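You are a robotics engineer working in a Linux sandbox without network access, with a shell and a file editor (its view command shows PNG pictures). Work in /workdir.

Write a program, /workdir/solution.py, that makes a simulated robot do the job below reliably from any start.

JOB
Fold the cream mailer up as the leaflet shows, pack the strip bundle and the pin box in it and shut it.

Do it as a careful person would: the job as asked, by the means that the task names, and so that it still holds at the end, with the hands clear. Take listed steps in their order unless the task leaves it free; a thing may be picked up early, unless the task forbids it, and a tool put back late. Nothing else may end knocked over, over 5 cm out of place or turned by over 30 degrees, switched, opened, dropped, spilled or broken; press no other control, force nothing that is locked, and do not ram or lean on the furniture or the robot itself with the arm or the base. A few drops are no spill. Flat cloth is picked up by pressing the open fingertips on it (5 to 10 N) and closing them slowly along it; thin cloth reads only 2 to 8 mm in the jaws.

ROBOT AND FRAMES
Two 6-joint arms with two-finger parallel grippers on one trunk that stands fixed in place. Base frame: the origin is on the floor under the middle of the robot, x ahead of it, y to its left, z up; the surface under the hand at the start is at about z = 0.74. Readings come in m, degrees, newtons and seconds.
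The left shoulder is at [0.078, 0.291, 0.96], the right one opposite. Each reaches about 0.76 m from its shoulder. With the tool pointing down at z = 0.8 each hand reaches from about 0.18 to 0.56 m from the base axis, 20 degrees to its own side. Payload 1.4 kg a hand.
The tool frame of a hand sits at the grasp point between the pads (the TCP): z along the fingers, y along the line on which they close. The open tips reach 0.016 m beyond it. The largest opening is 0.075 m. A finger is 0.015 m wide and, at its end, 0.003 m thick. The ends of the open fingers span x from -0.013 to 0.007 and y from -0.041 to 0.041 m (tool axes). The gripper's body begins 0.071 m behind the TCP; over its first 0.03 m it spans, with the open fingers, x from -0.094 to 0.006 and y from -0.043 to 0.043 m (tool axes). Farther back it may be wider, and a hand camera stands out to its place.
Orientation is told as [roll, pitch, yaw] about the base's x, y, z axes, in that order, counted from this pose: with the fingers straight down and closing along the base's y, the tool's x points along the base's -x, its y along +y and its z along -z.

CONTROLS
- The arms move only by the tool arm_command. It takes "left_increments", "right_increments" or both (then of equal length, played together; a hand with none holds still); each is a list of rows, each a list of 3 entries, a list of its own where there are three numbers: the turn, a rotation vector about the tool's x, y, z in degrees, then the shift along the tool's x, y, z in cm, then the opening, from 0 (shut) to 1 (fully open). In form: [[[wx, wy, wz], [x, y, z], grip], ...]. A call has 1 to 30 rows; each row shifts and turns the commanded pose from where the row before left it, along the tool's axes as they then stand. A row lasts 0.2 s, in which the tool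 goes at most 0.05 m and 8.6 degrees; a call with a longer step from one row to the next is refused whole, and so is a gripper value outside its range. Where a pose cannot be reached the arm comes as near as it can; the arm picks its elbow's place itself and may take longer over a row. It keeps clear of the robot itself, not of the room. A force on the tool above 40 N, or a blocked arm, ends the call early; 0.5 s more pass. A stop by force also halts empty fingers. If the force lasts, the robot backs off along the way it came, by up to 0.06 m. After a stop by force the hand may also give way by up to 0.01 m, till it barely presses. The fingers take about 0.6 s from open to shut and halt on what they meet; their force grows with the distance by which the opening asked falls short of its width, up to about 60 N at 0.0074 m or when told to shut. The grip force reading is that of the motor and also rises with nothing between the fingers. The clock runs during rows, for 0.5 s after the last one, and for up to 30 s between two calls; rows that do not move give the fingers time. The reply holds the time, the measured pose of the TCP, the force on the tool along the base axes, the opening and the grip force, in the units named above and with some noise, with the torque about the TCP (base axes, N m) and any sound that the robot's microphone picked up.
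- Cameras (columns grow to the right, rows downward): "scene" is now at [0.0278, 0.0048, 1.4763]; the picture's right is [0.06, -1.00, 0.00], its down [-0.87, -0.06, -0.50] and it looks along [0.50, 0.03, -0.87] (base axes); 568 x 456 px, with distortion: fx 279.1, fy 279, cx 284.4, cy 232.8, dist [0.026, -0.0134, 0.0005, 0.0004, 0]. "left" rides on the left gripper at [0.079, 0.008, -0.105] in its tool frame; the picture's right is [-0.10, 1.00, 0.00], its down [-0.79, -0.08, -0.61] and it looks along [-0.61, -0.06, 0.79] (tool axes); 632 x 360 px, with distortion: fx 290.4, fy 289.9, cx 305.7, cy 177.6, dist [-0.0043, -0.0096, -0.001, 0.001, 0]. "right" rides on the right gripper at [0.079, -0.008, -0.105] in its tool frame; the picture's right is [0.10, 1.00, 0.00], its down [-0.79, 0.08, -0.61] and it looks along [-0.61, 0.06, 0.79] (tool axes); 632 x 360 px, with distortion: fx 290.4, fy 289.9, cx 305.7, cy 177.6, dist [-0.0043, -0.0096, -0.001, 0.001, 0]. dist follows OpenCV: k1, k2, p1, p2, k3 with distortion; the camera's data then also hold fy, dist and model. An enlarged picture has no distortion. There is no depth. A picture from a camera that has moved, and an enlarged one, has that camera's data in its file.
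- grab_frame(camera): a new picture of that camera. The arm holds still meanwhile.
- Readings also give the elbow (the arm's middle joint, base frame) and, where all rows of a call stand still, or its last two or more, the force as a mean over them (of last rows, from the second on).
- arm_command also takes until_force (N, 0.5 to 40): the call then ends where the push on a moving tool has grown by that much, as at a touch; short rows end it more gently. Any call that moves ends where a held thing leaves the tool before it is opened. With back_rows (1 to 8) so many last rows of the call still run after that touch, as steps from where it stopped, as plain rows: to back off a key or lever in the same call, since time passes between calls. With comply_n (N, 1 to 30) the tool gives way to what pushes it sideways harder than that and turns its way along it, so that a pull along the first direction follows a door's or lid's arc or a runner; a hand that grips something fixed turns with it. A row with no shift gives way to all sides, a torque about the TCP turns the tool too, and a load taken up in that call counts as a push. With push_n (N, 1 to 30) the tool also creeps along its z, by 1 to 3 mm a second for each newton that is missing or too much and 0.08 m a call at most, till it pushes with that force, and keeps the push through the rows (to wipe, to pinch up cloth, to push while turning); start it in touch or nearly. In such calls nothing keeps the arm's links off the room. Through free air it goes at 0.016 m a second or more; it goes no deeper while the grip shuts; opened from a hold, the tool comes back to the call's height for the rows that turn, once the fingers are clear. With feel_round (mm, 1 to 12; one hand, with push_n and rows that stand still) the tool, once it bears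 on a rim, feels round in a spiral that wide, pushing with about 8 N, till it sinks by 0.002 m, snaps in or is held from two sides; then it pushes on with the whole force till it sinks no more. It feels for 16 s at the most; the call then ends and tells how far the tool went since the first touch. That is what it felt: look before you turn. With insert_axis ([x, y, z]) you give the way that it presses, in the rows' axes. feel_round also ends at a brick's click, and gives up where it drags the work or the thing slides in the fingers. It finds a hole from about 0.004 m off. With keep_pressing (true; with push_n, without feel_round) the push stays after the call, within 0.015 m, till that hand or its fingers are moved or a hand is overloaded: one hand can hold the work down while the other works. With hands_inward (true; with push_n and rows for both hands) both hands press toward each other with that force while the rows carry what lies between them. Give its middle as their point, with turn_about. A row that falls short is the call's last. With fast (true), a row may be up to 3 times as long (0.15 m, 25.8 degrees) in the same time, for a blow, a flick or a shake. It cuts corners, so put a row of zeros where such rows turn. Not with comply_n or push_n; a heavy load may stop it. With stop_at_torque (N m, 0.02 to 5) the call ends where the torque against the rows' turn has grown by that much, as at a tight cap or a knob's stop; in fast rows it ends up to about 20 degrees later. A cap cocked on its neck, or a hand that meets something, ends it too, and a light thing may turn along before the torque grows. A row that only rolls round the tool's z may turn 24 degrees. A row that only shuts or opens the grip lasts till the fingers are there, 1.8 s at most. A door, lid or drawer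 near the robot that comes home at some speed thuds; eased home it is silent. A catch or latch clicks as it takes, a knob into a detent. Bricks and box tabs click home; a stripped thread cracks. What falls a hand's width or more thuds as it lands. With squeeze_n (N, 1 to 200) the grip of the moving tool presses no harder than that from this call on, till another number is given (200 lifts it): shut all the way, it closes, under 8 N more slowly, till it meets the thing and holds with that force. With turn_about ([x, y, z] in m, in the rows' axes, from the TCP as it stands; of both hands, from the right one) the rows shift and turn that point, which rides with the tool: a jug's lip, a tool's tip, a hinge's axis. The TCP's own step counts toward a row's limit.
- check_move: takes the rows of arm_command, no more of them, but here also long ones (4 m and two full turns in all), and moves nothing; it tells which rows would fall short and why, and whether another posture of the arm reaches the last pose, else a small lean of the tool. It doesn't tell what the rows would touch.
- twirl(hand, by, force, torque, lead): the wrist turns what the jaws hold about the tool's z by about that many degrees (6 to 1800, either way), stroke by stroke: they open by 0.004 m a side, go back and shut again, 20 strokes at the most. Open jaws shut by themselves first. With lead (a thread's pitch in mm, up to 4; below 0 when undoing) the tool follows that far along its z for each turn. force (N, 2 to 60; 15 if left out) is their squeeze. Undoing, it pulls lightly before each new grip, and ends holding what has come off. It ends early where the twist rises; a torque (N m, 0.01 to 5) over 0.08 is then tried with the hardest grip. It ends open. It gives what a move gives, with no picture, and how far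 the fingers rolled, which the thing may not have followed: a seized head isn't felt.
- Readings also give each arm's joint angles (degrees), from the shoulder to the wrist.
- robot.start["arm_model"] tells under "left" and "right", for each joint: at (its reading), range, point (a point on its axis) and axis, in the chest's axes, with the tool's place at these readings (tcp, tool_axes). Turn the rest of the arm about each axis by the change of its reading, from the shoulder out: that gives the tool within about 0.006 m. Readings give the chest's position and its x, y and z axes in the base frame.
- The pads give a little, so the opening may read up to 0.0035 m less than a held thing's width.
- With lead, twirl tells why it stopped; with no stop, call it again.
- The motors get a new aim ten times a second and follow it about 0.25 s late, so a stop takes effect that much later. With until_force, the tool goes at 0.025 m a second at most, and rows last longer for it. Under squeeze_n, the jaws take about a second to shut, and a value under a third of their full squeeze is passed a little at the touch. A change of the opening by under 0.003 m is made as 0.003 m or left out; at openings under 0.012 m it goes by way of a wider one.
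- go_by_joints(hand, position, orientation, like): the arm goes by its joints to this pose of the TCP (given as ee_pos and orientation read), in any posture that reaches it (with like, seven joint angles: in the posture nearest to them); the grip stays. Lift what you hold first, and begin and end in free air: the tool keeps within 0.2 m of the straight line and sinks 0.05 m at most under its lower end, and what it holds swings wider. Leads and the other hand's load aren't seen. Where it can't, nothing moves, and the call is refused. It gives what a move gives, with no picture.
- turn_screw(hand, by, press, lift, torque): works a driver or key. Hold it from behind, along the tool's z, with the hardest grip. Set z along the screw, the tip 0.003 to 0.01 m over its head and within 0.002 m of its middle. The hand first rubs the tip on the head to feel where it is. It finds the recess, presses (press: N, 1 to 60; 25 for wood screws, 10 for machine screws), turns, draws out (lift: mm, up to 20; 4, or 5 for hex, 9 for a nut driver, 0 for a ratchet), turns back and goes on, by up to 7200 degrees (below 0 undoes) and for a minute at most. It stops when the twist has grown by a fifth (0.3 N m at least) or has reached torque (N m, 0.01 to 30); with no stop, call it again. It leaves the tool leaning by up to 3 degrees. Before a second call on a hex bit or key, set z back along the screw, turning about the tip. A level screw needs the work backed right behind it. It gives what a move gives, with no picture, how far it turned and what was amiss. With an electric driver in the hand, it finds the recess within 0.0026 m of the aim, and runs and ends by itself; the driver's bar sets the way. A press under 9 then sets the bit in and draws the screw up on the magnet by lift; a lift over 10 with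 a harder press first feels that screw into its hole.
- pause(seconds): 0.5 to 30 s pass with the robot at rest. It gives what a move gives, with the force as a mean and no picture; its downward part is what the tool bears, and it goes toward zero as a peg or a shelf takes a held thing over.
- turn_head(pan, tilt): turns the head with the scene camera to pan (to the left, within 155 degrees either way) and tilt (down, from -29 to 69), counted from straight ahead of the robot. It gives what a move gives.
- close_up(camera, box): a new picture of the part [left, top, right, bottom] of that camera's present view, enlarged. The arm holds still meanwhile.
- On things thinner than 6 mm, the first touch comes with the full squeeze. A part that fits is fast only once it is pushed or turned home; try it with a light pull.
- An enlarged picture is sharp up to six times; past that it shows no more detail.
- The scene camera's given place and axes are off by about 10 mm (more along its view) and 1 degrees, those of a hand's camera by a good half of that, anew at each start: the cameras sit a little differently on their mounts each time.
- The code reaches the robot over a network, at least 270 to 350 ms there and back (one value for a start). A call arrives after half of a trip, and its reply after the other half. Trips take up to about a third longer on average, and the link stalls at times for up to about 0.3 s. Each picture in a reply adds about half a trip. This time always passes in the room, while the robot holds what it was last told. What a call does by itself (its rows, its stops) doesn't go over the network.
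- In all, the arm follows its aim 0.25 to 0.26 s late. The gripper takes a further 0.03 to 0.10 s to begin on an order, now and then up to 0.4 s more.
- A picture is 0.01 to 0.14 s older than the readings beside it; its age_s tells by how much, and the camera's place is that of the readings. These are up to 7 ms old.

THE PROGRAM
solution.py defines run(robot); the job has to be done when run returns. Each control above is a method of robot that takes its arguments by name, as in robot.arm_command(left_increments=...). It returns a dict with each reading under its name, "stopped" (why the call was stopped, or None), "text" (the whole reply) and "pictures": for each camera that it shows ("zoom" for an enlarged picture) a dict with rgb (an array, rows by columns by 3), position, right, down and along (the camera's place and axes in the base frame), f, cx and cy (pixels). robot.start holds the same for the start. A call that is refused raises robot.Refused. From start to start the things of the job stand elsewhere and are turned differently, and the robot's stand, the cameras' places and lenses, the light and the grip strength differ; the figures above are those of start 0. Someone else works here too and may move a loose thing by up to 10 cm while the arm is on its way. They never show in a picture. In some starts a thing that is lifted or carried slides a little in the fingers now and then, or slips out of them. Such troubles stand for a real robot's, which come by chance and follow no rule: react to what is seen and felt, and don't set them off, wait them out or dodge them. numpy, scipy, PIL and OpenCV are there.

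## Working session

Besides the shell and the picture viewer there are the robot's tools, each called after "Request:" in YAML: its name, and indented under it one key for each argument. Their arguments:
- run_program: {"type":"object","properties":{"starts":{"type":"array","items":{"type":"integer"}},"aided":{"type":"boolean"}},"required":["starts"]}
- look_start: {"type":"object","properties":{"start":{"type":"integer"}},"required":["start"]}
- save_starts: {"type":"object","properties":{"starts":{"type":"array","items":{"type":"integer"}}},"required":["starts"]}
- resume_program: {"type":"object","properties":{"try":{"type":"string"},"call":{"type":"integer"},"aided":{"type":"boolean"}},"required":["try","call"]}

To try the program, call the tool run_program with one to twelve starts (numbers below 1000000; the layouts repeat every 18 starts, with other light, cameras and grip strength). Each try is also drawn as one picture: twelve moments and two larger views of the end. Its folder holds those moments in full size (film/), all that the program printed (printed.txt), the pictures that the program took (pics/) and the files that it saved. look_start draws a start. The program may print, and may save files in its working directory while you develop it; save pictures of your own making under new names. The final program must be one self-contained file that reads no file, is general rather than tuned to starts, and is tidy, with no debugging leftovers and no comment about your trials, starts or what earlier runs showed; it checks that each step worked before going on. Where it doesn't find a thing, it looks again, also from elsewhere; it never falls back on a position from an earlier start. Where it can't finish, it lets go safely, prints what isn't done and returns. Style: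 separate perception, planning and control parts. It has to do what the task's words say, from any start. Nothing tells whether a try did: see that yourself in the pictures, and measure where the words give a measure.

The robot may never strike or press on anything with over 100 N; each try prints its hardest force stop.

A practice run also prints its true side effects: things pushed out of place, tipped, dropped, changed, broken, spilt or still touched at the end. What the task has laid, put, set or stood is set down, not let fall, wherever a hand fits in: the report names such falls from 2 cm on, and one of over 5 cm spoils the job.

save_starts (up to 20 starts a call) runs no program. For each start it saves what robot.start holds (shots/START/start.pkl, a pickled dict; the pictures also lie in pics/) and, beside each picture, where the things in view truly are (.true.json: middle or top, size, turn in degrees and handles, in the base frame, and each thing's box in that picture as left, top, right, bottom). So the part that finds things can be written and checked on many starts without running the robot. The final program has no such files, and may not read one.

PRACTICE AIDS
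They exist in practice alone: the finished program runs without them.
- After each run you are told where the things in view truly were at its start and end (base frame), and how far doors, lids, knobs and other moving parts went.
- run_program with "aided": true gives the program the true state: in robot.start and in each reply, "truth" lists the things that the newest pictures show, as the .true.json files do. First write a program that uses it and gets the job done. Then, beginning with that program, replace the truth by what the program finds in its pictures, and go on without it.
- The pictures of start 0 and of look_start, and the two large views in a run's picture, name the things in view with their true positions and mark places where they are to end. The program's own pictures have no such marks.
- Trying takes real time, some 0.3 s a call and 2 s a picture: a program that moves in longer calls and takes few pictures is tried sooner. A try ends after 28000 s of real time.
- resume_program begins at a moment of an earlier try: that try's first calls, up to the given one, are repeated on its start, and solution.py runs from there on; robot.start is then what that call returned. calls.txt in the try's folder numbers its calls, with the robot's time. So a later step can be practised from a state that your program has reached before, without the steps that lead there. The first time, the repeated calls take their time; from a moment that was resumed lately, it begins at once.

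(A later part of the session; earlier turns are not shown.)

```bash
cd /workdir && ls -la . dev tmp runs && cat dev/base.py
```

```text
.:
total 48
drwxr-xr-x  8 agent agent 4096 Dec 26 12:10 .
drwxr-xr-x 22 root  root  4096 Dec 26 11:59 ..
drwxr-xr-x  2 agent agent 4096 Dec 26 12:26 dev
drwxr-xr-x  2 agent agent 4096 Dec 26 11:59 pics
drwxr-xr-x 14 agent agent 4096 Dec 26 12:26 runs
drwxr-xr-x 20 agent agent 4096 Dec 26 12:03 shots
-rw-r--r--  1 agent agent 6513 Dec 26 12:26 solution.py
drwxr-xr-x  3 agent agent 4096 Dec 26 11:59 start0
drwxr-xr-x  2 agent agent 4096 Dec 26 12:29 tmp
-rw-r--r--  1 agent agent  812 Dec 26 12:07 tools.py

dev:
total 52
drwxr-xr-x 2 agent agent 4096 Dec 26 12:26 .
drwxr-xr-x 8 agent agent 4096 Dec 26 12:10 ..
-rw-r--r-- 1 agent agent 5145 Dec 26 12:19 base.py
-rw-r--r-- 1 agent agent 1000 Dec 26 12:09 e1.py
-rw-r--r-- 1 agent agent 1715 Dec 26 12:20 e2.py
-rw-r--r-- 1 agent agent  418 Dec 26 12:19 e3.py
-rw-r--r-- 1 agent agent 1368 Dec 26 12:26 e4.py
-rw-r--r-- 1 agent agent 4978 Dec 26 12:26 model.py
-rw-r--r-- 1 agent agent 8206 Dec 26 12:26 vision.py

runs:
total 56
drwxr-xr-x 14 agent agent 4096 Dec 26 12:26 .
drwxr-xr-x  8 agent agent 4096 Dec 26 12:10 ..
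drwxr-xr-x  3 agent agent 4096 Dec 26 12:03 002_start1
drwxr-xr-x  4 agent agent 4096 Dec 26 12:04 003_start7
drwxr-xr-x  4 agent agent 4096 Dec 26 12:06 004_start7
drwxr-xr-x  4 agent agent 4096 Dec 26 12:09 005_start7
drwxr-xr-x  4 agent agent 4096 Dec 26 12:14 006_start7
drwxr-xr-x  4 agent agent 4096 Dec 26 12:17 007_start7
drwxr-xr-x  4 agent agent 4096 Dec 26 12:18 008_start7
drwxr-xr-x  3 agent agent 4096 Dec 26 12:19 009_start7
drwxr-xr-x  4 agent agent 4096 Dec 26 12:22 010_start7
drwxr-xr-x  4 agent agent 4096 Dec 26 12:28 011_start10
drwxr-xr-x  4 agent agent 4096 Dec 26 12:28 011_start12
drwxr-xr-x  4 agent agent 4096 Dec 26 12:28 011_start13

tmp:
total 7628
drwxr-xr-x 2 agent agent    4096 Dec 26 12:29 .
drwxr-xr-x 8 agent agent    4096 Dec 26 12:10 ..
-rw-r--r-- 1 agent agent 1409112 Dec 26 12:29 a.png
-rw-r--r-- 1 agent agent    2708 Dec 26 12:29 cal.py
-rw-r--r-- 1 agent agent    1574 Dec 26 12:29 cal2.py
-rw-r--r-- 1 agent agent   80066 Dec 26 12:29 calres.pkl
-rw-r--r-- 1 agent agent    2586 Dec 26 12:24 fitflat.py
-rw-r--r-- 1 agent agent    1116 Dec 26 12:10 g.py
-rw-r--r-- 1 agent agent     611 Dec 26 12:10 r.py
-rw-r--r-- 1 agent agent 2039067 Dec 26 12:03 sheet0.png
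-rw-r--r-- 1 agent agent 2004796 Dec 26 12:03 sheet1.png
-rw-r--r-- 1 agent agent 2236079 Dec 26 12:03 sheet2.png
-rw-r--r-- 1 agent agent     992 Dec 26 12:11 top.py
import numpy as np, math, pickle, os
from scipy.spatial.transform import Rotation as Rot
np.set_printoptions(precision=4,suppress=True,linewidth=200)
R0=np.diag([-1.,1,-1])
def unit(v):
    v=np.asarray(v,float); return v/np.linalg.norm(v)
def rotv(axis,deg): return Rot.from_rotvec(unit(axis)*math.radians(deg)).as_matrix()
def pose(R,p):
    T=np.eye(4); T[:3,:3]=R; T[:3,3]=p; return T
def inv(T): return pose(T[:3,:3].T,-T[:3,:3].T@T[:3,3])
def rpy2R(o): return Rot.from_euler('xyz',o,degrees=True).as_matrix()@R0
def R2rpy(R): return Rot.from_matrix(R@R0).as_euler('xyz',degrees=True)
def rvec(R): return Rot.from_matrix(R).as_rotvec()
def zx(z,x):
    z=unit(z); x=np.asarray(x,float); x=unit(x-z*(x@z)); return np.c_[x,np.cross(z,x),z]
def between(A,B,s):
    return pose(A[:3,:3]@Rot.from_rotvec(s*rvec(A[:3,:3].T@B[:3,:3])).as_matrix(),A[:3,3]+s*(B[:3,3]-A[:3,3]))
class Kin:
    def __init__(s,m,chest):
        k=[0,1,3,4,5,6]
        s.at=np.array(m['at'])[k]; s.rng=np.array(m['range'])[k]
        s.pt=np.array(m['point'])[k]+chest; s.ax=np.array([unit(m['axis'][i]) for i in k])
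        U,_,V=np.linalg.svd(np.array(m['tool_axes']).T); s.T=pose(U@V,np.array(m['tcp'])+chest)
    def chain(s,q):
        T=np.eye(4); P=[];A=[]
        for i in range(6):
            P.append(T[:3,:3]@s.pt[i]+T[:3,3]); A.append(T[:3,:3]@s.ax[i])
            R=rotv(s.ax[i],q[i]-s.at[i]); T=T@pose(R,s.pt[i]-R@s.pt[i])
        return T@s.T,np.array(P),np.array(A)
    def ik(s,T,q=None,n=60):
        q=np.array(s.at if q is None else q,float)
        for _ in range(n):
            F,P,A=s.chain(q)
            e=np.r_[T[:3,3]-F[:3,3],0.2*rvec(T[:3,:3]@F[:3,:3].T)]
            if np.linalg.norm(e)<1e-4: break
            J=np.r_[np.cross(A,F[:3,3]-P).T,0.2*A.T]
            d=np.degrees(np.linalg.solve(J.T@J+1e-4*np.eye(6),J.T@e)); d*=min(1,20/np.abs(d).max())
            q=np.clip(q+d,s.rng[:,0],s.rng[:,1])
        return q,np.linalg.norm(e)
class Bot:
    def __init__(s,robot):
        s.r=robot; s.last=robot.start; s.n=0; s.tr=robot.start.get('truth',[]); s.scene=robot.start.get('pictures',{}).get('scene')
        s.cmd={h:s.meas(h) for h in('left','right')}
        s.grip={h:s.last[h+'_width']/0.075 for h in s.cmd}
    def meas(s,h): return pose(rpy2R(s.last[h+'_orientation']),s.last[h+'_ee_pos'])
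    def call(s,name,**kw):
        r=getattr(s.r,name)(**kw); s.n+=1
        if 'left_ee_pos' in r: s.last=r
        if 'truth' in r: s.tr=r['truth']
        for l in r['text'].split('\n'):
            k=l.split(':')[0]
            if name in('arm_command','pause') and not any(k.endswith(e) for e in('time_s','ee_pos','orientation','wrist_force','mean force','torque','width','gripper_force','joint angles','elbow',"z of",'chest position','chest axes','tilt','pressing with')): print('   #',s.n,l[:250])
        return r
    def play(s,paths,grips=None,**kw):
        n=max(len(p) for p in paths.values()); rows={}
        for h,p in paths.items():
            p=list(p)+[p[-1]]*(n-len(p)); rr=[]; T=s.cmd[h]
            g=(grips or {}).get(h,s.grip[h]); g=[g]*n if np.isscalar(g) else list(g)+[g[-1]]*(n-len(g))
            for U,gg in zip(p,g):
                D=inv(T)@U; rr.append([np.degrees(rvec(D[:3,:3])).tolist(),(D[:3,3]*100).tolist(),float(min(1,max(0,gg)))]); T=U
            rows[h]=rr; s.cmd[h]=T; s.grip[h]=g[-1]
        for i in range(0,n,30):
            r=s.call('arm_command',**{h+'_increments':rr[i:i+30] for h,rr in rows.items()},**kw)
            if r['stopped']:
                for h in paths: s.cmd[h]=s.meas(h)
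                break
        return r
    def line(s,A,B,step=0.03,turn=7):
        n=max(1,math.ceil(np.linalg.norm(B[:3,3]-A[:3,3])/step),math.ceil(np.degrees(np.linalg.norm(rvec(A[:3,:3].T@B[:3,:3])))/turn))
        return [between(A,B,(i+1)/n) for i in range(n)]
    def via(s,h,Ts,step=0.03,turn=7):
        out=[];A=s.cmd[h]
        for B in Ts: out+=s.line(A,B,step,turn); A=B
        return out
    def go(s,h,*Ts,grip=None,step=0.03,turn=7,**kw):
        return s.play({h:s.via(h,Ts,step,turn)},None if grip is None else {h:grip},**kw)
    def show(s,h,tag=''):
        M=s.meas(h);C=s.cmd[h]
        print(f"{s.n:3d} {tag:10s}",h[0],'p',(M[:3,3]*1000).round(1),'p-cmd',((M[:3,3]-C[:3,3])*1000).round(1),'dR',np.degrees(rvec(M[:3,:3]@C[:3,:3].T)).round(1),'F',s.last[h+'_wrist_force'],'w',s.last[h+'_width'])
def tool_at(R,p,tip=(0,0,0.016)): return pose(R,np.asarray(p)-R@np.asarray(tip,float))
def shifted(T,d): return pose(T[:3,:3],T[:3,3]+np.asarray(d,float))
def truth(b): return {t['name'].replace('cream mailer ',''):t for t in b.tr}
def ang(b,*names):
    t=truth(b); m=t.get('cream mailer')
    return ' '.join(f"{n}={t[n]['now']}" for n in (names or t) if n in t and 'now' in t[n] and (names or abs(t[n]['now'])>0.5))+(f" | {m['centre']} {m['yaw']} t{m['tilt']}" if m else '')
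def zoom(b,p,half=60,cam='scene'):
    c=b.scene; d=np.asarray(p)-c['position']
    u=c['cx']+c['f']*(d@c['right'])/(d@c['along']); v=c['cy']+c['f']*(d@c['down'])/(d@c['along'])
    return b.call('close_up',camera='scene',box=[int(max(0,u-half)),int(max(0,v-half*0.8)),int(u+half),int(v+half*0.8)])
```

```bash
cd /workdir && cat dev/model.py && cat dev/vision.py && cat tools.py
```

```text
# ---------------------------------------------------------------- the mailer
HALF = 0.0015   # half the board's thickness


def _arc(cx, cy, rx, ry, a0, a1, n):
    return [(cx + rx * math.cos(a), cy + ry * math.sin(a)) for a in np.radians(np.linspace(a0, a1, n))]


def _mirror(pts):
    return [(-x, y) for x, y in pts]


def _panels():
    """name -> (parent, hinge point, hinge axis, outline in mm, indices of outline edges that are creases)."""
    notch = _arc(0, -115, 11, 11, 180, 0, 7)
    tuck = [(77.4, 225.3)] + _arc(53.4, 253.9, 24, 24, 0, 90, 5)
    out = {
        'floor': (None, (0, 0), (1, 0), [(-93.3, -56.5), (93.3, -56.5), (93.3, 56.5), (-93.3, 56.5)], (0, 1, 2, 3)),
        'front': ('floor', (0, -56.5), (-1, 0), [(-90, -56.5), (-90, -115)] + notch + [(90, -115), (90, -56.5)], (-1,)),
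        'back': ('floor', (0, 56.5), (1, 0), [(90, 56.5), (90, 115.6), (-90, 115.6), (-90, 56.5)], (1, -1)),
        'lid': ('back', (0, 115.6), (1, 0), [(82, 115.6), (82, 225.3), (-82, 225.3), (-82, 115.6)], (0, 1, 2, 3)),
        'tuck': ('lid', (0, 225.3), (1, 0), tuck + _mirror(tuck)[::-1], (-1,)),
    }
    ear = [(89.8, 59.6), (138.2, 59.6), (142, 63.2), (142, 97.6), (117, 111.4), (89.8, 113.4)]
    side = {
        'ear_f': ('front', 89.8, [(x, -y) for x, y in ear], (-1,)),
        'ear_b': ('back', 89.8, ear, (-1,)),
        'outer': ('floor', 93.3, [(93.3, -58), (152.2, -58), (152.2, 58), (93.3, 58)], (1, 3)),
        'top': ('outer', 152.2, [(152.2, -53.8), (158.8, -53.5), (158.8, 53.5), (152.2, 53.8)], (1, 3)),
        'inner': ('top', 158.8, [(158.8, -53.5), (215.7, -50.8), (215.7, 50.8), (158.8, 53.5)], (-1,)),
        'wing': ('lid', 82, [(82, 117.6), (90, 119.4), (99.5, 123.8), (109.5, 132.4), (120, 144.7), (131.8, 165),
                             (131.8, 201), (82, 218.7)], (-1,)),
    }
    for s, tag in ((1, '+'), (-1, '-')):
        for name, (parent, x, pts, creases) in side.items():
            parent += tag if parent in side else ''
            out[name + tag] = (parent, (s * x, 0), (0, -s), pts if s > 0 else _mirror(pts), creases)
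    return out


PANELS = _panels()
NAMES = list(PANELS)
FOLDS = NAMES[1:]
SLOTS = [[(sx * 84.6, sy * 18.0), (sx * 89.2, sy * 18.0), (sx * 89.2, sy * 41.4), (sx * 84.6, sy * 41.4)]
         for sx in (1, -1) for sy in (1, -1)]


class Shape:
    """Outlines of the panels in metres, with the points along their cut edges that the pictures are matched to."""

    def __init__(self):
        self.outline, self.hinge, self.below = {}, {}, {}
        points, normals, owners = [], [], []
        for k, (name, (parent, at, axis, outline, creases)) in enumerate(PANELS.items()):
            self.outline[name] = np.array(outline, float) / 1000
            self.hinge[name] = (np.r_[np.array(at) / 1000, 0], np.r_[np.array(axis, float), 0])
            self.below[name] = self.below[parent] + [name] if parent else []
            loops = [(self.outline[name], [c % len(outline) for c in creases], 1)]
            if name == 'floor':
                loops += [(np.array(slot) / 1000, [0, 2], -1) for slot in SLOTS]
            if name in ('front', 'back'):
                loops[0][1].extend([0, len(outline) - 2])
            for loop, skip, side in loops:
                nxt = np.roll(loop, -1, 0)
                side *= np.sign(np.sum(loop[:, 0] * nxt[:, 1] - loop[:, 1] * nxt[:, 0]))
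                for i, (a, b) in enumerate(zip(loop, nxt)):
                    if i in skip:
                        continue
                    length = np.linalg.norm(b - a)
                    count = max(1, round(length / 0.006))
                    for s in (np.arange(count) + 0.5) / count:
                        points.append(np.r_[a + s * (b - a), 0])
                        normals.append(side * np.array([b[1] - a[1], a[0] - b[0], 0]) / length)
                        owners.append(k)
        self.points, self.normals, self.owners = np.array(points), np.array(normals), np.array(owners)
        self.moved_by = np.array([[fold in self.below[name] for fold in FOLDS] for name in NAMES])


SHAPE = Shape()


class Mailer:
    """Where the mailer's floor lies (T) and how far each crease is folded (degrees)."""

    def __init__(self, T, angles=None):
        self.T = T.copy()
        self.angles = {name: 0.0 for name in FOLDS}
        self.angles.update(angles or {})

    def with_angles(self, changes):
        return Mailer(self.T, {**self.angles, **changes})

    def frames(self):
        out = {'floor': self.T}
        for name in FOLDS:
            at, axis = SHAPE.hinge[name]
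            R = rotv(axis, self.angles[name])
            out[name] = out[PANELS[name][0]] @ pose(R, at - R @ at)
        return out

    def at(self, x, y, z=0.0, panel='floor'):
        """The place of a point given in mm on the flat blank, carried along by a panel."""
        T = self.T if panel == 'floor' else self.frames()[panel]
        return T[:3, :3] @ np.array([x, y, z]) / 1000 + T[:3, 3]
import cv2
from scipy.ndimage import map_coordinates


def twist(d, about):
    R = Rot.from_rotvec(d[:3]).as_matrix()
    return pose(R, about - R @ about + d[3:])


def untwist(A, B, about):
    """The small turn about a point and shift that take pose B to pose A."""
    D = A @ inv(B)
    return np.r_[rvec(D[:3, :3]), D[:3, :3] @ about + D[:3, 3] - about]


class View:
    """A picture, with its camera's lens and pose (x right, y down, z along)."""

    def __init__(self, pic):
        self.rgb = np.asarray(pic['rgb'])
        U, _, V = np.linalg.svd(np.c_[pic['right'], pic['down'], pic['along']])
        self.told = pose(U @ V, pic['position'])
        self.T = self.told.copy()
        self.f = np.array([pic['f'], pic.get('fy', pic['f'])], float)
        self.c = np.array([pic['cx'], pic['cy']], float)
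        self.dist = np.array(pic.get('dist', np.zeros(5)), float)
        self.size = np.array(self.rgb.shape[1::-1])
        smooth = cv2.GaussianBlur(self.rgb.astype(np.float32), (0, 0), 0.7)
        self.light = np.log(smooth[..., 0] + 25)
        self.hidden = np.zeros(self.rgb.shape[:2], bool)
        self.prior = None

    def local(self, P):
        return (P - self.T[:3, 3]) @ self.T[:3, :3]

    def pixel(self, C):
        z = np.maximum(C[..., 2], 1e-3)
        x, y = np.clip(C[..., 0] / z, -1.6, 1.6), np.clip(C[..., 1] / z, -1.6, 1.6)
        k1, k2, p1, p2, k3 = self.dist
        r2 = x * x + y * y
        k = 1 + r2 * (k1 + r2 * (k2 + r2 * k3))
        xy = np.stack([x * k + 2 * p1 * x * y + p2 * (r2 + 2 * x * x), y * k + p1 * (r2 + 2 * y * y) + 2 * p2 * x * y], -1)
        return xy * self.f + self.c

    def project(self, P):
        return self.pixel(self.local(P))

    def rays(self, uv):
        uv = np.asarray(uv, float)
        C = np.concatenate([(uv - self.c) / self.f, np.ones(uv.shape[:-1] + (1,))], -1)
        for _ in range(5):
            C[..., :2] += (uv - self.pixel(C)) / self.f
        return C @ self.T[:3, :3].T

    def on_plane(self, uv, z):
        d = self.rays(uv)
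        return self.T[:3, 3] + d * ((z - self.T[2, 3]) / d[..., 2:])

    def sample(self, image, uv):
        return map_coordinates(image, [uv[..., 1], uv[..., 0]], order=1, mode='nearest')

    def open_at(self, uv, margin=3):
        inside = np.all((uv > margin) & (uv < self.size - 1 - margin), -1)
        ij = np.clip(np.rint(uv).astype(int), 0, self.size - 1)
        return inside & ~self.hidden[ij[..., 1], ij[..., 0]]


def in_polygon(xy, loop):
    a, b = loop[None], np.roll(loop, -1, 0)[None]
    x, y = xy[:, :1], xy[:, 1:]
    spans = (a[..., 1] > y) != (b[..., 1] > y)
    cross = a[..., 0] + (y - a[..., 1]) * (b[..., 0] - a[..., 0]) / (b[..., 1] - a[..., 1] + 1e-12)
    return np.sum(spans & (x < cross), 1) % 2 == 1


def edge_points(mailer, view):
    """The cut edges as a view should show them: places, pixels, outward image normals, owners."""
    frames = mailer.frames()
    F = np.array([frames[name] for name in NAMES])[SHAPE.owners]
    eye = view.T[:3, 3]
    P = np.einsum('nij,nj->ni', F[:, :3, :3], SHAPE.points) + F[:, :3, 3]
    ray = P - eye
    facing = -np.sum(ray * F[:, :3, 2], 1) / np.linalg.norm(ray, axis=1)
    P = P + F[:, :3, 2] * (HALF * np.sign(facing))[:, None]
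    out = np.einsum('nij,nj->ni', F[:, :3, :3], SHAPE.normals)
    uv = view.project(P)
    ok = view.open_at(uv) & (view.local(P)[:, 2] > 0.03) & (np.abs(facing) > 0.08)
    for k, name in enumerate(NAMES):
        W = inv(frames[name])
        e, q = W[:3, :3] @ eye + W[:3, 3], P @ W[:3, :3].T + W[:3, 3]
        near = np.flatnonzero(ok & (SHAPE.owners != k) & (q[:, 2] * np.sign(e[2]) < 0.5 * HALF))
        s = (e[2] - HALF * np.sign(e[2])) / (e[2] - q[near, 2])
        ok[near[in_polygon(e[:2] + s[:, None] * (q[near, :2] - e[:2]), SHAPE.outline[name])]] = False
    along = view.project(P + 0.001 * np.cross(F[:, :3, 2], out)) - uv
    n = along[:, ::-1] * [1, -1] / (np.linalg.norm(along, axis=1, keepdims=True) + 1e-9)
    n *= np.sign(np.sum(n * (view.project(P + 0.001 * out) - uv), 1))[:, None]
    return P[ok], uv[ok], n[ok], SHAPE.owners[ok]


def find_edges(view, uv, n, reach):
    """Along each normal, the offset in pixels of the best bright-to-dark step, and whether there is one."""
    s = np.arange(-reach - 1, reach + 1.01, 0.5)
    line = uv[:, None] + n[:, None] * s[None, :, None]
    t = n[:, None, ::-1] * [1, -1]
    value = sum(view.sample(view.light, line + k * t) for k in (-1.5, 0, 1.5)) / 3
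    drop = value[:, :-4] - value[:, 4:]
    s = s[2:-2]
    peak = (drop[:, 1:-1] >= drop[:, :-2]) & (drop[:, 1:-1] >= drop[:, 2:]) & view.open_at(line[:, 3:-3])
    score = np.where(peak, np.minimum(drop[:, 1:-1], 0.2) * np.exp(-0.5 * (s[1:-1] / reach) ** 2), 0)
    k = score.argmax(1) + 1
    i = np.arange(len(k))
    a, b, c = drop[i, k - 1], drop[i, k], drop[i, k + 1]
    fine = np.clip(0.5 * (a - c) / np.minimum(a - 2 * b + c, -1e-9), -0.5, 0.5)
    return s[k] + 0.5 * fine, score.max(1) > 0.03


def fit(mailer, views, box_sd, angle_sd, reaches=(10, 6, 4, 3, 2, 2)):
    """Moves the mailer, its creases and the cameras till the cut edges lie on those in the pictures."""
    start, m = mailer, Mailer(mailer.T, mailer.angles)
    nf = len(FOLDS)
    size = 6 + nf + 6 * len(views)
    sd = np.r_[box_sd, np.radians([angle_sd.get(name, 0.01) for name in FOLDS])]
    first = [v.T.copy() for v in views]
    for reach in reaches:
        matches = []
        for v in views:
            P, uv, n, owner = edge_points(m, v)
            offset, ok = find_edges(v, uv, n, reach) if len(P) else (np.zeros(0), np.zeros(0, bool))
            matches.append((P, n, owner, offset, ok))
        frames = m.frames()
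        H0 = np.zeros((size, size))
        H0[:6 + nf, :6 + nf] = np.diag(1 / sd ** 2)
        gone = np.r_[untwist(m.T, start.T, m.T[:3, 3]), np.radians([m.angles[k] - start.angles[k] for k in FOLDS]),
                     np.zeros(6 * len(views))]
        rows, errors = [], []
        for i, (v, (P, n, owner, offset, ok)) in enumerate(zip(views, matches)):
            part = slice(6 + nf + 6 * i, 12 + nf + 6 * i)
            H0[part, part] = np.linalg.inv(v.prior)
            gone[part] = untwist(v.T, first[i], v.T[:3, 3])
            P, n, owner = P[ok], n[ok], owner[ok]
            C = v.local(P)
            nf_ = n * v.f
            g = (np.c_[nf_, -np.sum(nf_ * C[:, :2], 1) / C[:, 2]] / C[:, 2:]) @ v.T[:3, :3].T
            J = np.zeros((len(P), size))
            J[:, :6] = np.c_[np.cross(P - m.T[:3, 3], g), g]
            for j, name in enumerate(FOLDS):
                T, (at, axis) = frames[name], SHAPE.hinge[name]
                J[:, 6 + j] = SHAPE.moved_by[owner, j] * (np.cross(P - T[:3, :3] @ at - T[:3, 3], g) @ (T[:3, :3] @ axis))
            J[:, part] = -np.c_[np.cross(P - v.T[:3, 3], g), g]
            rows.append(J)
            errors.append(offset[ok])
        J, e = np.vstack(rows), np.concatenate(errors)
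        step = np.zeros(size)
        for scale in (reach, 0.5 * reach, 0.3 * reach, 0.3 * reach):
            w = 1 / (1 + ((e - J @ step) / max(scale, 0.7)) ** 2) ** 2 / max(1.0, 0.4 * reach) ** 2
            H = H0 + J.T @ (J * w[:, None])
            step = np.linalg.solve(H, J.T @ (w * e) - H0 @ gone)
        m.T = twist(step[:6], m.T[:3, 3]) @ m.T
        for j, name in enumerate(FOLDS):
            m.angles[name] += math.degrees(step[6 + j])
        for i, v in enumerate(views):
            v.T = twist(step[6 + nf + 6 * i:12 + nf + 6 * i], v.T[:3, 3]) @ v.T
    m.cov = np.linalg.inv(H)
    m.support = [(np.sum(ok & (np.abs(offset) < 1.2)), len(ok)) for _, _, _, offset, ok in matches]
    return m


def overlay(mailer, view, scale=1):
    im = cv2.resize(view.rgb, None, fx=scale, fy=scale, interpolation=cv2.INTER_CUBIC).copy()
    im[cv2.resize(view.hidden.astype(np.uint8), None, fx=scale, fy=scale) > 0, 2] = 110
    P, uv, n, owner = edge_points(mailer, view)
    if len(P):
        offset, ok = find_edges(view, uv, n, 2)
        for p, good in zip((uv + 0.5) * scale - 0.5, ok & (np.abs(offset) < 1.2)):
            cv2.circle(im, tuple(np.rint(p * 8).astype(int)), 10, (0, 200, 0) if good else (255, 0, 0), -1, cv2.LINE_AA, 3)
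    return im
import sys,glob,os
from PIL import Image, ImageDraw
def sheet(files,out='tmp/a.png',cols=3,scale=1.0):
    ims=[Image.open(f).convert('RGB') for f in files]
    ims=[i.resize((int(i.width*scale),int(i.height*scale)),Image.LANCZOS) for i in ims]
    w=max(i.width for i in ims); h=max(i.height for i in ims)
    rows=(len(ims)+cols-1)//cols
    W=Image.new('RGB',(w*min(cols,len(ims)),h*rows))
    for k,(i,f) in enumerate(zip(ims,files)):
        ImageDraw.Draw(i).text((3,3),os.path.basename(f)[:-4],fill=(255,255,0))
        W.paste(i,((k%cols)*w,(k//cols)*h))
    W.save(out)
if __name__=='__main__':
    a=sys.argv[1:]
    cols=3;scale=1.0
    while a and a[0].startswith('-'):
        if a[0]=='-c': cols=int(a[1])
        if a[0]=='-s': scale=float(a[1])
        a=a[2:]
    sheet(a,cols=cols,scale=scale)
```

View /workdir/start0/pics/000_scene.png

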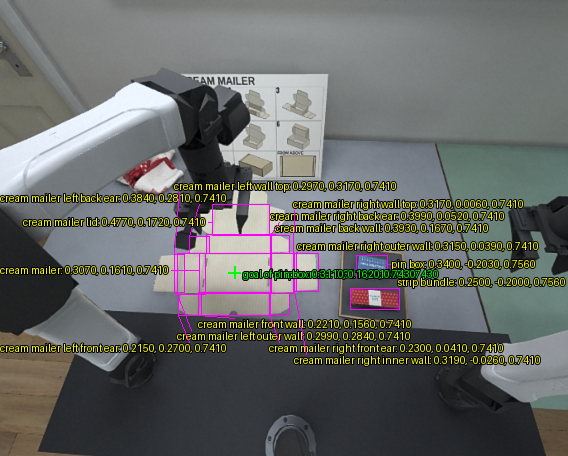

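```bash
cd /workdir && cat dev/e2.py dev/e3.py dev/e4.py tmp/cal.py tmp/cal2.py tmp/top.py; ls runs/*/ | head -80; python3 -c "
import pickle
s=pickle.load(open('shots/12/start.pkl','rb'))
print(s.keys()); print(s['arm_model']); print({k:(v if k!='rgb' else v.shape) for k,v in s['pictures']['left'].items()})"
```

```text
def run(robot):
    b=Bot(robot)
    B=pose(rotv([0,0,1],-86.6),[0.429,0.177,0.7415]); ex,ey,ez=B[:3,:3].T
    def P(x,y,z): return B[:3,3]+B[:3,:3]@np.array([x,y,z])/1000
    zoom(b,P(-60,0,0),70)
    H=P(80,0,0)
    rad=unit(np.r_[(H-[0.06,-0.3,0])[:2],0])
    Rr=zx(rad*math.sin(0.65)-ez*math.cos(0.65),-rad)
    th=math.radians(20); z=ex*math.sin(th)-ez*math.cos(th)
    Rl=zx(z,-ey)
    tip=np.array([0,0.039*np.sign(-Rl[2,1]),0.016])
    b.play({'right':b.via('right',[tool_at(Rr,H+ez*0.15),tool_at(Rr,H+ez*0.010)]),'left':b.via('left',[tool_at(Rl,P(-230,0,120),tip),tool_at(Rl,P(-230,0,15),tip)])},{'right':0,'left':1})
    b.show('right');b.show('left')
    r=b.play({'right':[b.cmd['right']]*10},push_n=14,keep_pressing=True,insert_axis=(Rr.T@[0,0,-1]).tolist()); b.show('right','push')
    r=b.go('left',shifted(b.cmd['left'],[0,0,-0.04]),step=0.003,until_force=4); b.show('left','touch'); b.show('right')
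    for i in range(8):
        b.play({'left':[shifted(b.cmd['left'],ex*0.004)]}); b.show('left','in')
        if b.last['left_wrist_force'][1]>8: break
    b.call('grab_frame',camera='left'); print(ang(b))
    T0=b.cmd['left']; p0=inv(B)@T0@np.r_[tip,1]; print(p0)
    N=('left outer wall','left wall top','left inner wall')
    for a in range(5,80,5):
        r=-p0[0]*1000-93.3
        q=P(-93.3-r*math.cos(math.radians(a)),0,p0[2]*1000+r*math.sin(math.radians(a)))
        b.play({'left':[tool_at(Rl,q,tip)]}); b.show('left',f'arc{a} '+ang(b,*N).split('|')[0].replace('left ',''))
        if a in (20,50): b.call('grab_frame',camera='left')
        if a==50: break
    b.go('left',shifted(b.cmd['left'],-ex*0.08)); print(ang(b))
    b.call('pause',seconds=5); print(ang(b)); zoom(b,P(0,0,0),80)
def run(robot):
    b=Bot(robot)
    print(robot.start['text'])
    print(robot.start.keys())
    for h in ('left','right'):
      for d in ([0.01,0,0],[0,0,0.01],[-0.01,0,0],[0,0,-0.01],[0,0.01,0],[0,-0.01,0]):
        r=robot.check_move(**{h+'_increments':[[[0,0,0],(b.cmd[h][:3,:3].T@d*100).tolist(),b.grip[h]]]}); print(h,d,r['text'])
    b.play({'left':[shifted(b.cmd['left'],[0.004,0,0])]}); b.show('left','in')
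def run(robot):
    b=Bot(robot); rng=np.random.default_rng(1)
    m=truth(b)['cream mailer']; c=np.array(m['centre'])
    K={h:Kin(robot.start['arm_model'][h],np.array(robot.start['chest position'])) for h in b.cmd}
    base={'left':np.array([0.06,0.3,0]),'right':np.array([0.06,-0.3,0])}
    park={'left':pose(zx([0,0,-1],[-.5,-1,0]),[0.2,0.55,0.98]),'right':pose(zx([0,0,-1],[-1,0,0]),[0.3,-0.4,0.98])}
    b.play({h:b.via(h,[park[h]]) for h in b.cmd})
    out=[]
    r=zoom(b,c,90); out.append(('scene',b.last,r['pictures']['zoom']))
    for h in ('left','right'):
        n=0
        while n<14:
            p=c+[rng.uniform(-.12,.08),rng.uniform(-.12,.1),rng.uniform(.05,.13)]
            rad=unit(np.r_[(p-base[h])[:2],0]); tan=np.cross([0,0,1],rad)
            R=rotv(rad,rng.uniform(-45,45))@rotv(tan,-rng.uniform(0,30))@zx([0,0,-1],rotv([0,0,1],rng.uniform(-90,90))@-rad)
            T=pose(R,p); q,e=K[h].ik(T)
            cam=T[:3,3]+R@[0.079,0,-0.105]; look=R@[-0.61,0,0.79]
            if e>1e-3 or q[2]<20 or look[2]>-0.6 or cam[2]<0.85: continue
            if np.linalg.norm((cam+look*(0.74-cam[2])/look[2]-c)[:2])>0.1: continue
            n+=1
            b.go(h,T); r=b.call('grab_frame',camera=h); out.append((h,b.last,r['pictures'][h]))
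        b.go(h,shifted(b.cmd[h],[0,0,0.08]),park[h])
    pickle.dump((robot.start,out),open('cal.pkl','wb'))
for f in ('base','model','vision'): exec(open(f'/workdir/dev/{f}.py').read())
import sys,time
def darkmask(v):
    g=v.rgb.max(2); d=(g<75).astype(np.uint8); d=cv2.morphologyEx(d,cv2.MORPH_OPEN,np.ones((7,7),np.uint8)); v.hidden=cv2.dilate(d,np.ones((9,9),np.uint8))>0
def exact(things):
    th={t['name']:t for t in things}; m=th['cream mailer']; A=[];Bp=[]
    ref={'back wall':(0,86.1),'front wall':(0,-85.6),'outer wall':(122.9,0),'wall top':(155.6,0),'inner wall':(188.1,0),'back ear':(114.9,84.7),'front ear':(114.9,-84.6),'lid wing':(103.8,171.4),'lid':(0,170.5),'tuck flap':(0,251.5)}
    for n,t in th.items():
        if 'pivot' in t:
            k=n[13:]; s=-1 if k.startswith('left') else 1; k=k.replace('left ','').replace('right ',''); A.append([s*ref[k][0]/1000,ref[k][1]/1000]); Bp.append(t['centre'][:2])
    A=np.array(A);Bp=np.array(Bp); a=A-A.mean(0);bb=Bp-Bp.mean(0); yaw=np.arctan2(np.sum(a[:,0]*bb[:,1]-a[:,1]*bb[:,0]),np.sum(a*bb)); R=rotv([0,0,1],np.degrees(yaw))
    return pose(R,np.r_[Bp.mean(0)-R[:2,:2]@A.mean(0),0.7415])
if __name__=='__main__':
  allr={}
  for s in (10,12,13):
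    start,out=pickle.load(open(f'runs/011_start{s}/cal.pkl','rb'))
    m=Mailer(exact(start['truth'])); ims=[]; res=[]
    for h,last,pic in out:
        if s==13 and h=='right': m=Mailer(exact(last['truth']))
        v=View(pic); darkmask(v); v.prior=np.diag(np.r_[[0.06]*3,[0.015]*3]**2)
        best=None
        for tr in range(6):
            v.T=v.told.copy()
            if tr: v.T=twist(np.r_[np.random.randn(3)*0.04,np.random.randn(3)*0.004],v.T[:3,3])@v.T
            r=fit(m,[v],np.ones(6)*1e-6,{},reaches=(40,30,20,14,10,6,4,3,2,2))
            sc=r.support[0][0]/max(1,r.support[0][1])
            if best is None or sc>best[0]: best=(sc,v.T.copy(),r)
            if sc>0.7: break
        sc,v.T,r=best
        d=untwist(v.T,v.told,v.told[:3,3])
        if h!='scene':
            M=pose(rpy2R(last[h+'_orientation']),last[h+'_ee_pos']); 
            dt=untwist(v.T,v.told,M[:3,3])
            if s==12: print(s,h[0],r.support[0],'rot(base)',np.degrees(d[:3]).round(1),'tcp shift',(dt[3:]*1000).round(1),np.array(last[h+'_joint angles'])[[0,1,3,4,5,6]].round(0))
            if sc>0.55 and r.support[0][0]>50: res.append((h,np.array(last[h+'_joint angles'])[[0,1,3,4,5,6]],M,v.told,v.T,r.cov[-6:,-6:]))
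        else: print(s,'scene',r.support,np.degrees(d[:3]),d[3:]*1000)
        ims.append(cv2.resize(overlay(r,v),(474,270),interpolation=cv2.INTER_AREA))
    allr[s]=(start['arm_model'],start['chest position'],res); print(len(res))
    if s==12: cv2.imwrite('tmp/a.png',np.vstack([np.hstack(ims[i:i+3]) for i in (0,3,15)])[...,::-1])
  pickle.dump(allr,open('tmp/calres.pkl','wb'))
for f in ('base','model','vision'): exec(open(f'/workdir/dev/{f}.py').read())
from scipy.optimize import least_squares
allr=pickle.load(open('tmp/calres.pkl','rb'))
def grav(K,q):
    F,P,A=K.chain(q)
    com=[((P[1]+P[2])/2,1.2,2),((P[2]+P[3])/2,1.0,3),((P[3]+P[4])/2,0.45,4),(F[:3,3]+F[:3,:3]@[-.044,0,-.15],0.4,5),(F[:3,3]+F[:3,:3]@[-.035,0,-.09],0.65,6)]
    return np.array([sum(A[j]@np.cross(c-P[j],[0,0,-9.81*m]) for c,m,k in com if j<k) for j in range(6)])
for s,(am,chest,res) in allr.items():
  for h in ('left','right'):
    K=Kin(am[h],np.array(chest)); D=[r for r in res if r[0]==h]
    if s==13 and h=='left': D=D[:9]
    fe=np.array([untwist(K.chain(q)[0],M,M[:3,3]) for _,q,M,*_ in D]); 
    G=[grav(K,r[1]) for r in D]
    for mode in (0,1,2):
      def resid(x,raw=False):
        out=[]
        for (_,q,M,told,T,cov),g in zip(D,G):
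            dq=x[:6]+(mode>0)*x[12:18]*g+(mode>1)*x[18:24]*np.tanh(g/0.1)
            Tt=K.chain(q+dq)[0]@inv(K.chain(q)[0])@told@pose(Rot.from_rotvec(np.radians(x[6:9])).as_matrix(),x[9:12]/1000)
            d=untwist(T,Tt,M[:3,3]); out.append(np.r_[np.degrees(d[:3]),d[3:]*1000])
        out=np.array(out)
        if raw: return out
        return np.r_[(out/[.25,.25,.25,1,1,1]).ravel(),x/np.r_[[2]*6,[.6]*3,[5]*3,[.3]*3,[1]*3,[.5]*6]]
      x=least_squares(resid,np.zeros(24),loss='soft_l1',f_scale=2).x
      o=resid(x,True)
      print(s,h[0],mode,'rms',np.sqrt((o**2).mean(0)).round(2),'dq',x[:6].round(1),'cam',x[6:12].round(1),'c',x[12:18].round(2),'b',x[18:].round(1))
print(np.array(G).round(2)[:3], fe.std(0))
exec(open('/workdir/dev/base.py').read())
import cv2,json
def proj(c,P):
    d=P-c['position']; z=d@c['along']; x=(d@c['right'])/z; y=(d@c['down'])/z
    r2=x*x+y*y; k=1+c['dist'][0]*r2+c['dist'][1]*r2*r2
    return np.stack([c['cx']+c['f']*x*k,c['cy']+c['fy']*y*k],-1)
ims=[]
for s in range(18):
    d=pickle.load(open(f'shots/{s}/start.pkl','rb')); c=d['pictures']['scene']
    m=0.003
    Y,X=np.meshgrid(np.arange(0.7,-0.4,-m),np.arange(0.95,0.0,-m))
    uv=proj(c,np.stack([X,Y,0*X+0.742],-1)).astype(np.float32)
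    o=cv2.remap(c['rgb'],uv[...,0],uv[...,1],cv2.INTER_LINEAR)
    for y in (0.3,-0.3):
        cv2.circle(o,(int((0.7-y)/m),int((0.95-0.06)/m)),int(0.5/m),(0,255,0),1)
    for x in (0.2,0.4,0.6,0.8): o[int((0.95-x)/m),::4]=(255,0,0)
    for y in (-0.2,0,0.2,0.4): o[::4,int((0.7-y)/m)]=(255,0,0)
    cv2.putText(o,str(s),(5,20),0,0.7,(255,255,0),2)
    ims.append(o)
ims+=[0*o]*2
cv2.imwrite('tmp/a.png',np.vstack([np.hstack(ims[i:i+5]) for i in range(0,20,5)])[...,::-1])
runs/002_start1/:
pics

runs/003_start7/:
calls.txt
film
film.png
pics
printed.txt
solution.py

runs/004_start7/:
calls.txt
film
film.png
pics
printed.txt
solution.py

runs/005_start7/:
calls.txt
film
film.png
grip.pkl
pics
printed.txt
solution.py

runs/006_start7/:
calls.txt
film
film.png
pics
printed.txt
solution.py

runs/007_start7/:
calls.txt
film
film.png
pics
printed.txt
solution.py

runs/008_start7/:
calls.txt
film
film.png
pics
printed.txt
solution.py

runs/009_start7/:
calls.txt
film
film.png
printed.txt
solution.py

runs/010_start7/:
calls.txt
film
film.png
pics
printed.txt
solution.py

runs/011_start10/:
cal.pkl
calls.txt
film
film.png
pics
printed.txt
solution.py

runs/011_start12/:
cal.pkl
calls.txt
film
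dict_keys(['stopped', 'text', 'time_s', 'left_ee_pos', 'left_orientation', 'left_wrist_force', 'left_torque', 'left_width', 'left_gripper_force', 'left_joint angles', 'left_elbow', 'right_ee_pos', 'right_orientation', 'right_wrist_force', 'right_torque', 'right_width', 'right_gripper_force', 'right_joint angles', 'right_elbow', 'chest position', 'chest axes', 'head pan, tilt', 'pictures', 'arm_model'])
{'left': {'at': [8.16, 2.68, 0.0, 107.6, 68.21, 90.2, 7.98], 'range': [[-148.0, 173.0], [-88.0, 118.0], [0.0, 0.0], [2.0, 175.0], [-88.0, 88.0], [2.0, 178.0], [-118.0, 118.0]], 'point': [[0.06, 0.3, -0.0409], [0.0798, 0.2971, 0.0], [0.0798, 0.2971, 0.0], [0.092, 0.2954, 0.2637], [0.3401, 0.2598, 0.2351], [0.3811, 0.2539, 0.1621], [0.343, 0.2595, 0.1258]], 'axis': [[0.0, 0.0, -1.0], [0.142, 0.9899, 0.0], [0.0, 0.0, 0.0], [0.142, 0.9899, 0.0], [0.142, 0.9899, 0.0], [0.9895, -0.1419, 0.0263], [-0.0265, 0.0004, 0.9997]], 'slides': [False, False, False, False, False, False, False], 'tcp': [0.3024, 0.2596, -0.0063], 'tool_axes': [[-0.9996, 0.0032, -0.0265], [0.0032, 1.0, -0.0003], [0.0265, -0.0004, -0.9997]]}, 'right': {'at': [-21.15, 6.51, 0.0, 104.03, 70.11, 90.87, -20.98], 'range': [[-148.0, 173.0], [-88.0, 118.0], [0.0, 0.0], [2.0, 175.0], [-88.0, 88.0], [2.0, 178.0], [-118.0, 118.0]], 'point': [[0.06, -0.3, -0.0409], [0.0787, -0.3072, 0.0], [0.0787, -0.3072, 0.0], [0.1066, -0.318, 0.2623], [0.3402, -0.4084, 0.2325], [0.3762, -0.4224, 0.1581], [0.3388, -0.4085, 0.1232]], 'axis': [[0.0, 0.0, 1.0], [0.3608, 0.9326, 0.0], [0.0, 0.0, 0.0], [0.3608, 0.9326, 0.0], [0.3608, 0.9326, 0.0], [-0.9326, 0.3608, 0.0114], [-0.0161, -0.01, -0.9998]], 'slides': [False, False, False, False, False, False, False], 'tcp': [0.2927, -0.4096, -0.0071], 'tool_axes': [[-0.9999, 0.003, 0.0161], [0.0029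, 0.9999, -0.01], [-0.0161, -0.01, -0.9998]]}}
{'position': array([0.2192, 0.2677, 1.0536]), 'right': array([0.1006, 0.995 , 0.0016]), 'down': array([ 0.7699, -0.0789,  0.6333]), 'along': array([ 0.6302, -0.0625, -0.7739]), 'f': 290.4, 'cx': 305.7, 'cy': 177.6, 'fy': 289.9, 'dist': array([-0.0043, -0.0096, -0.001 ,  0.001 ,  0.    ]), 'model': 'radial', 'age_s': 0.092, 'rgb': (360, 632, 3)}
```

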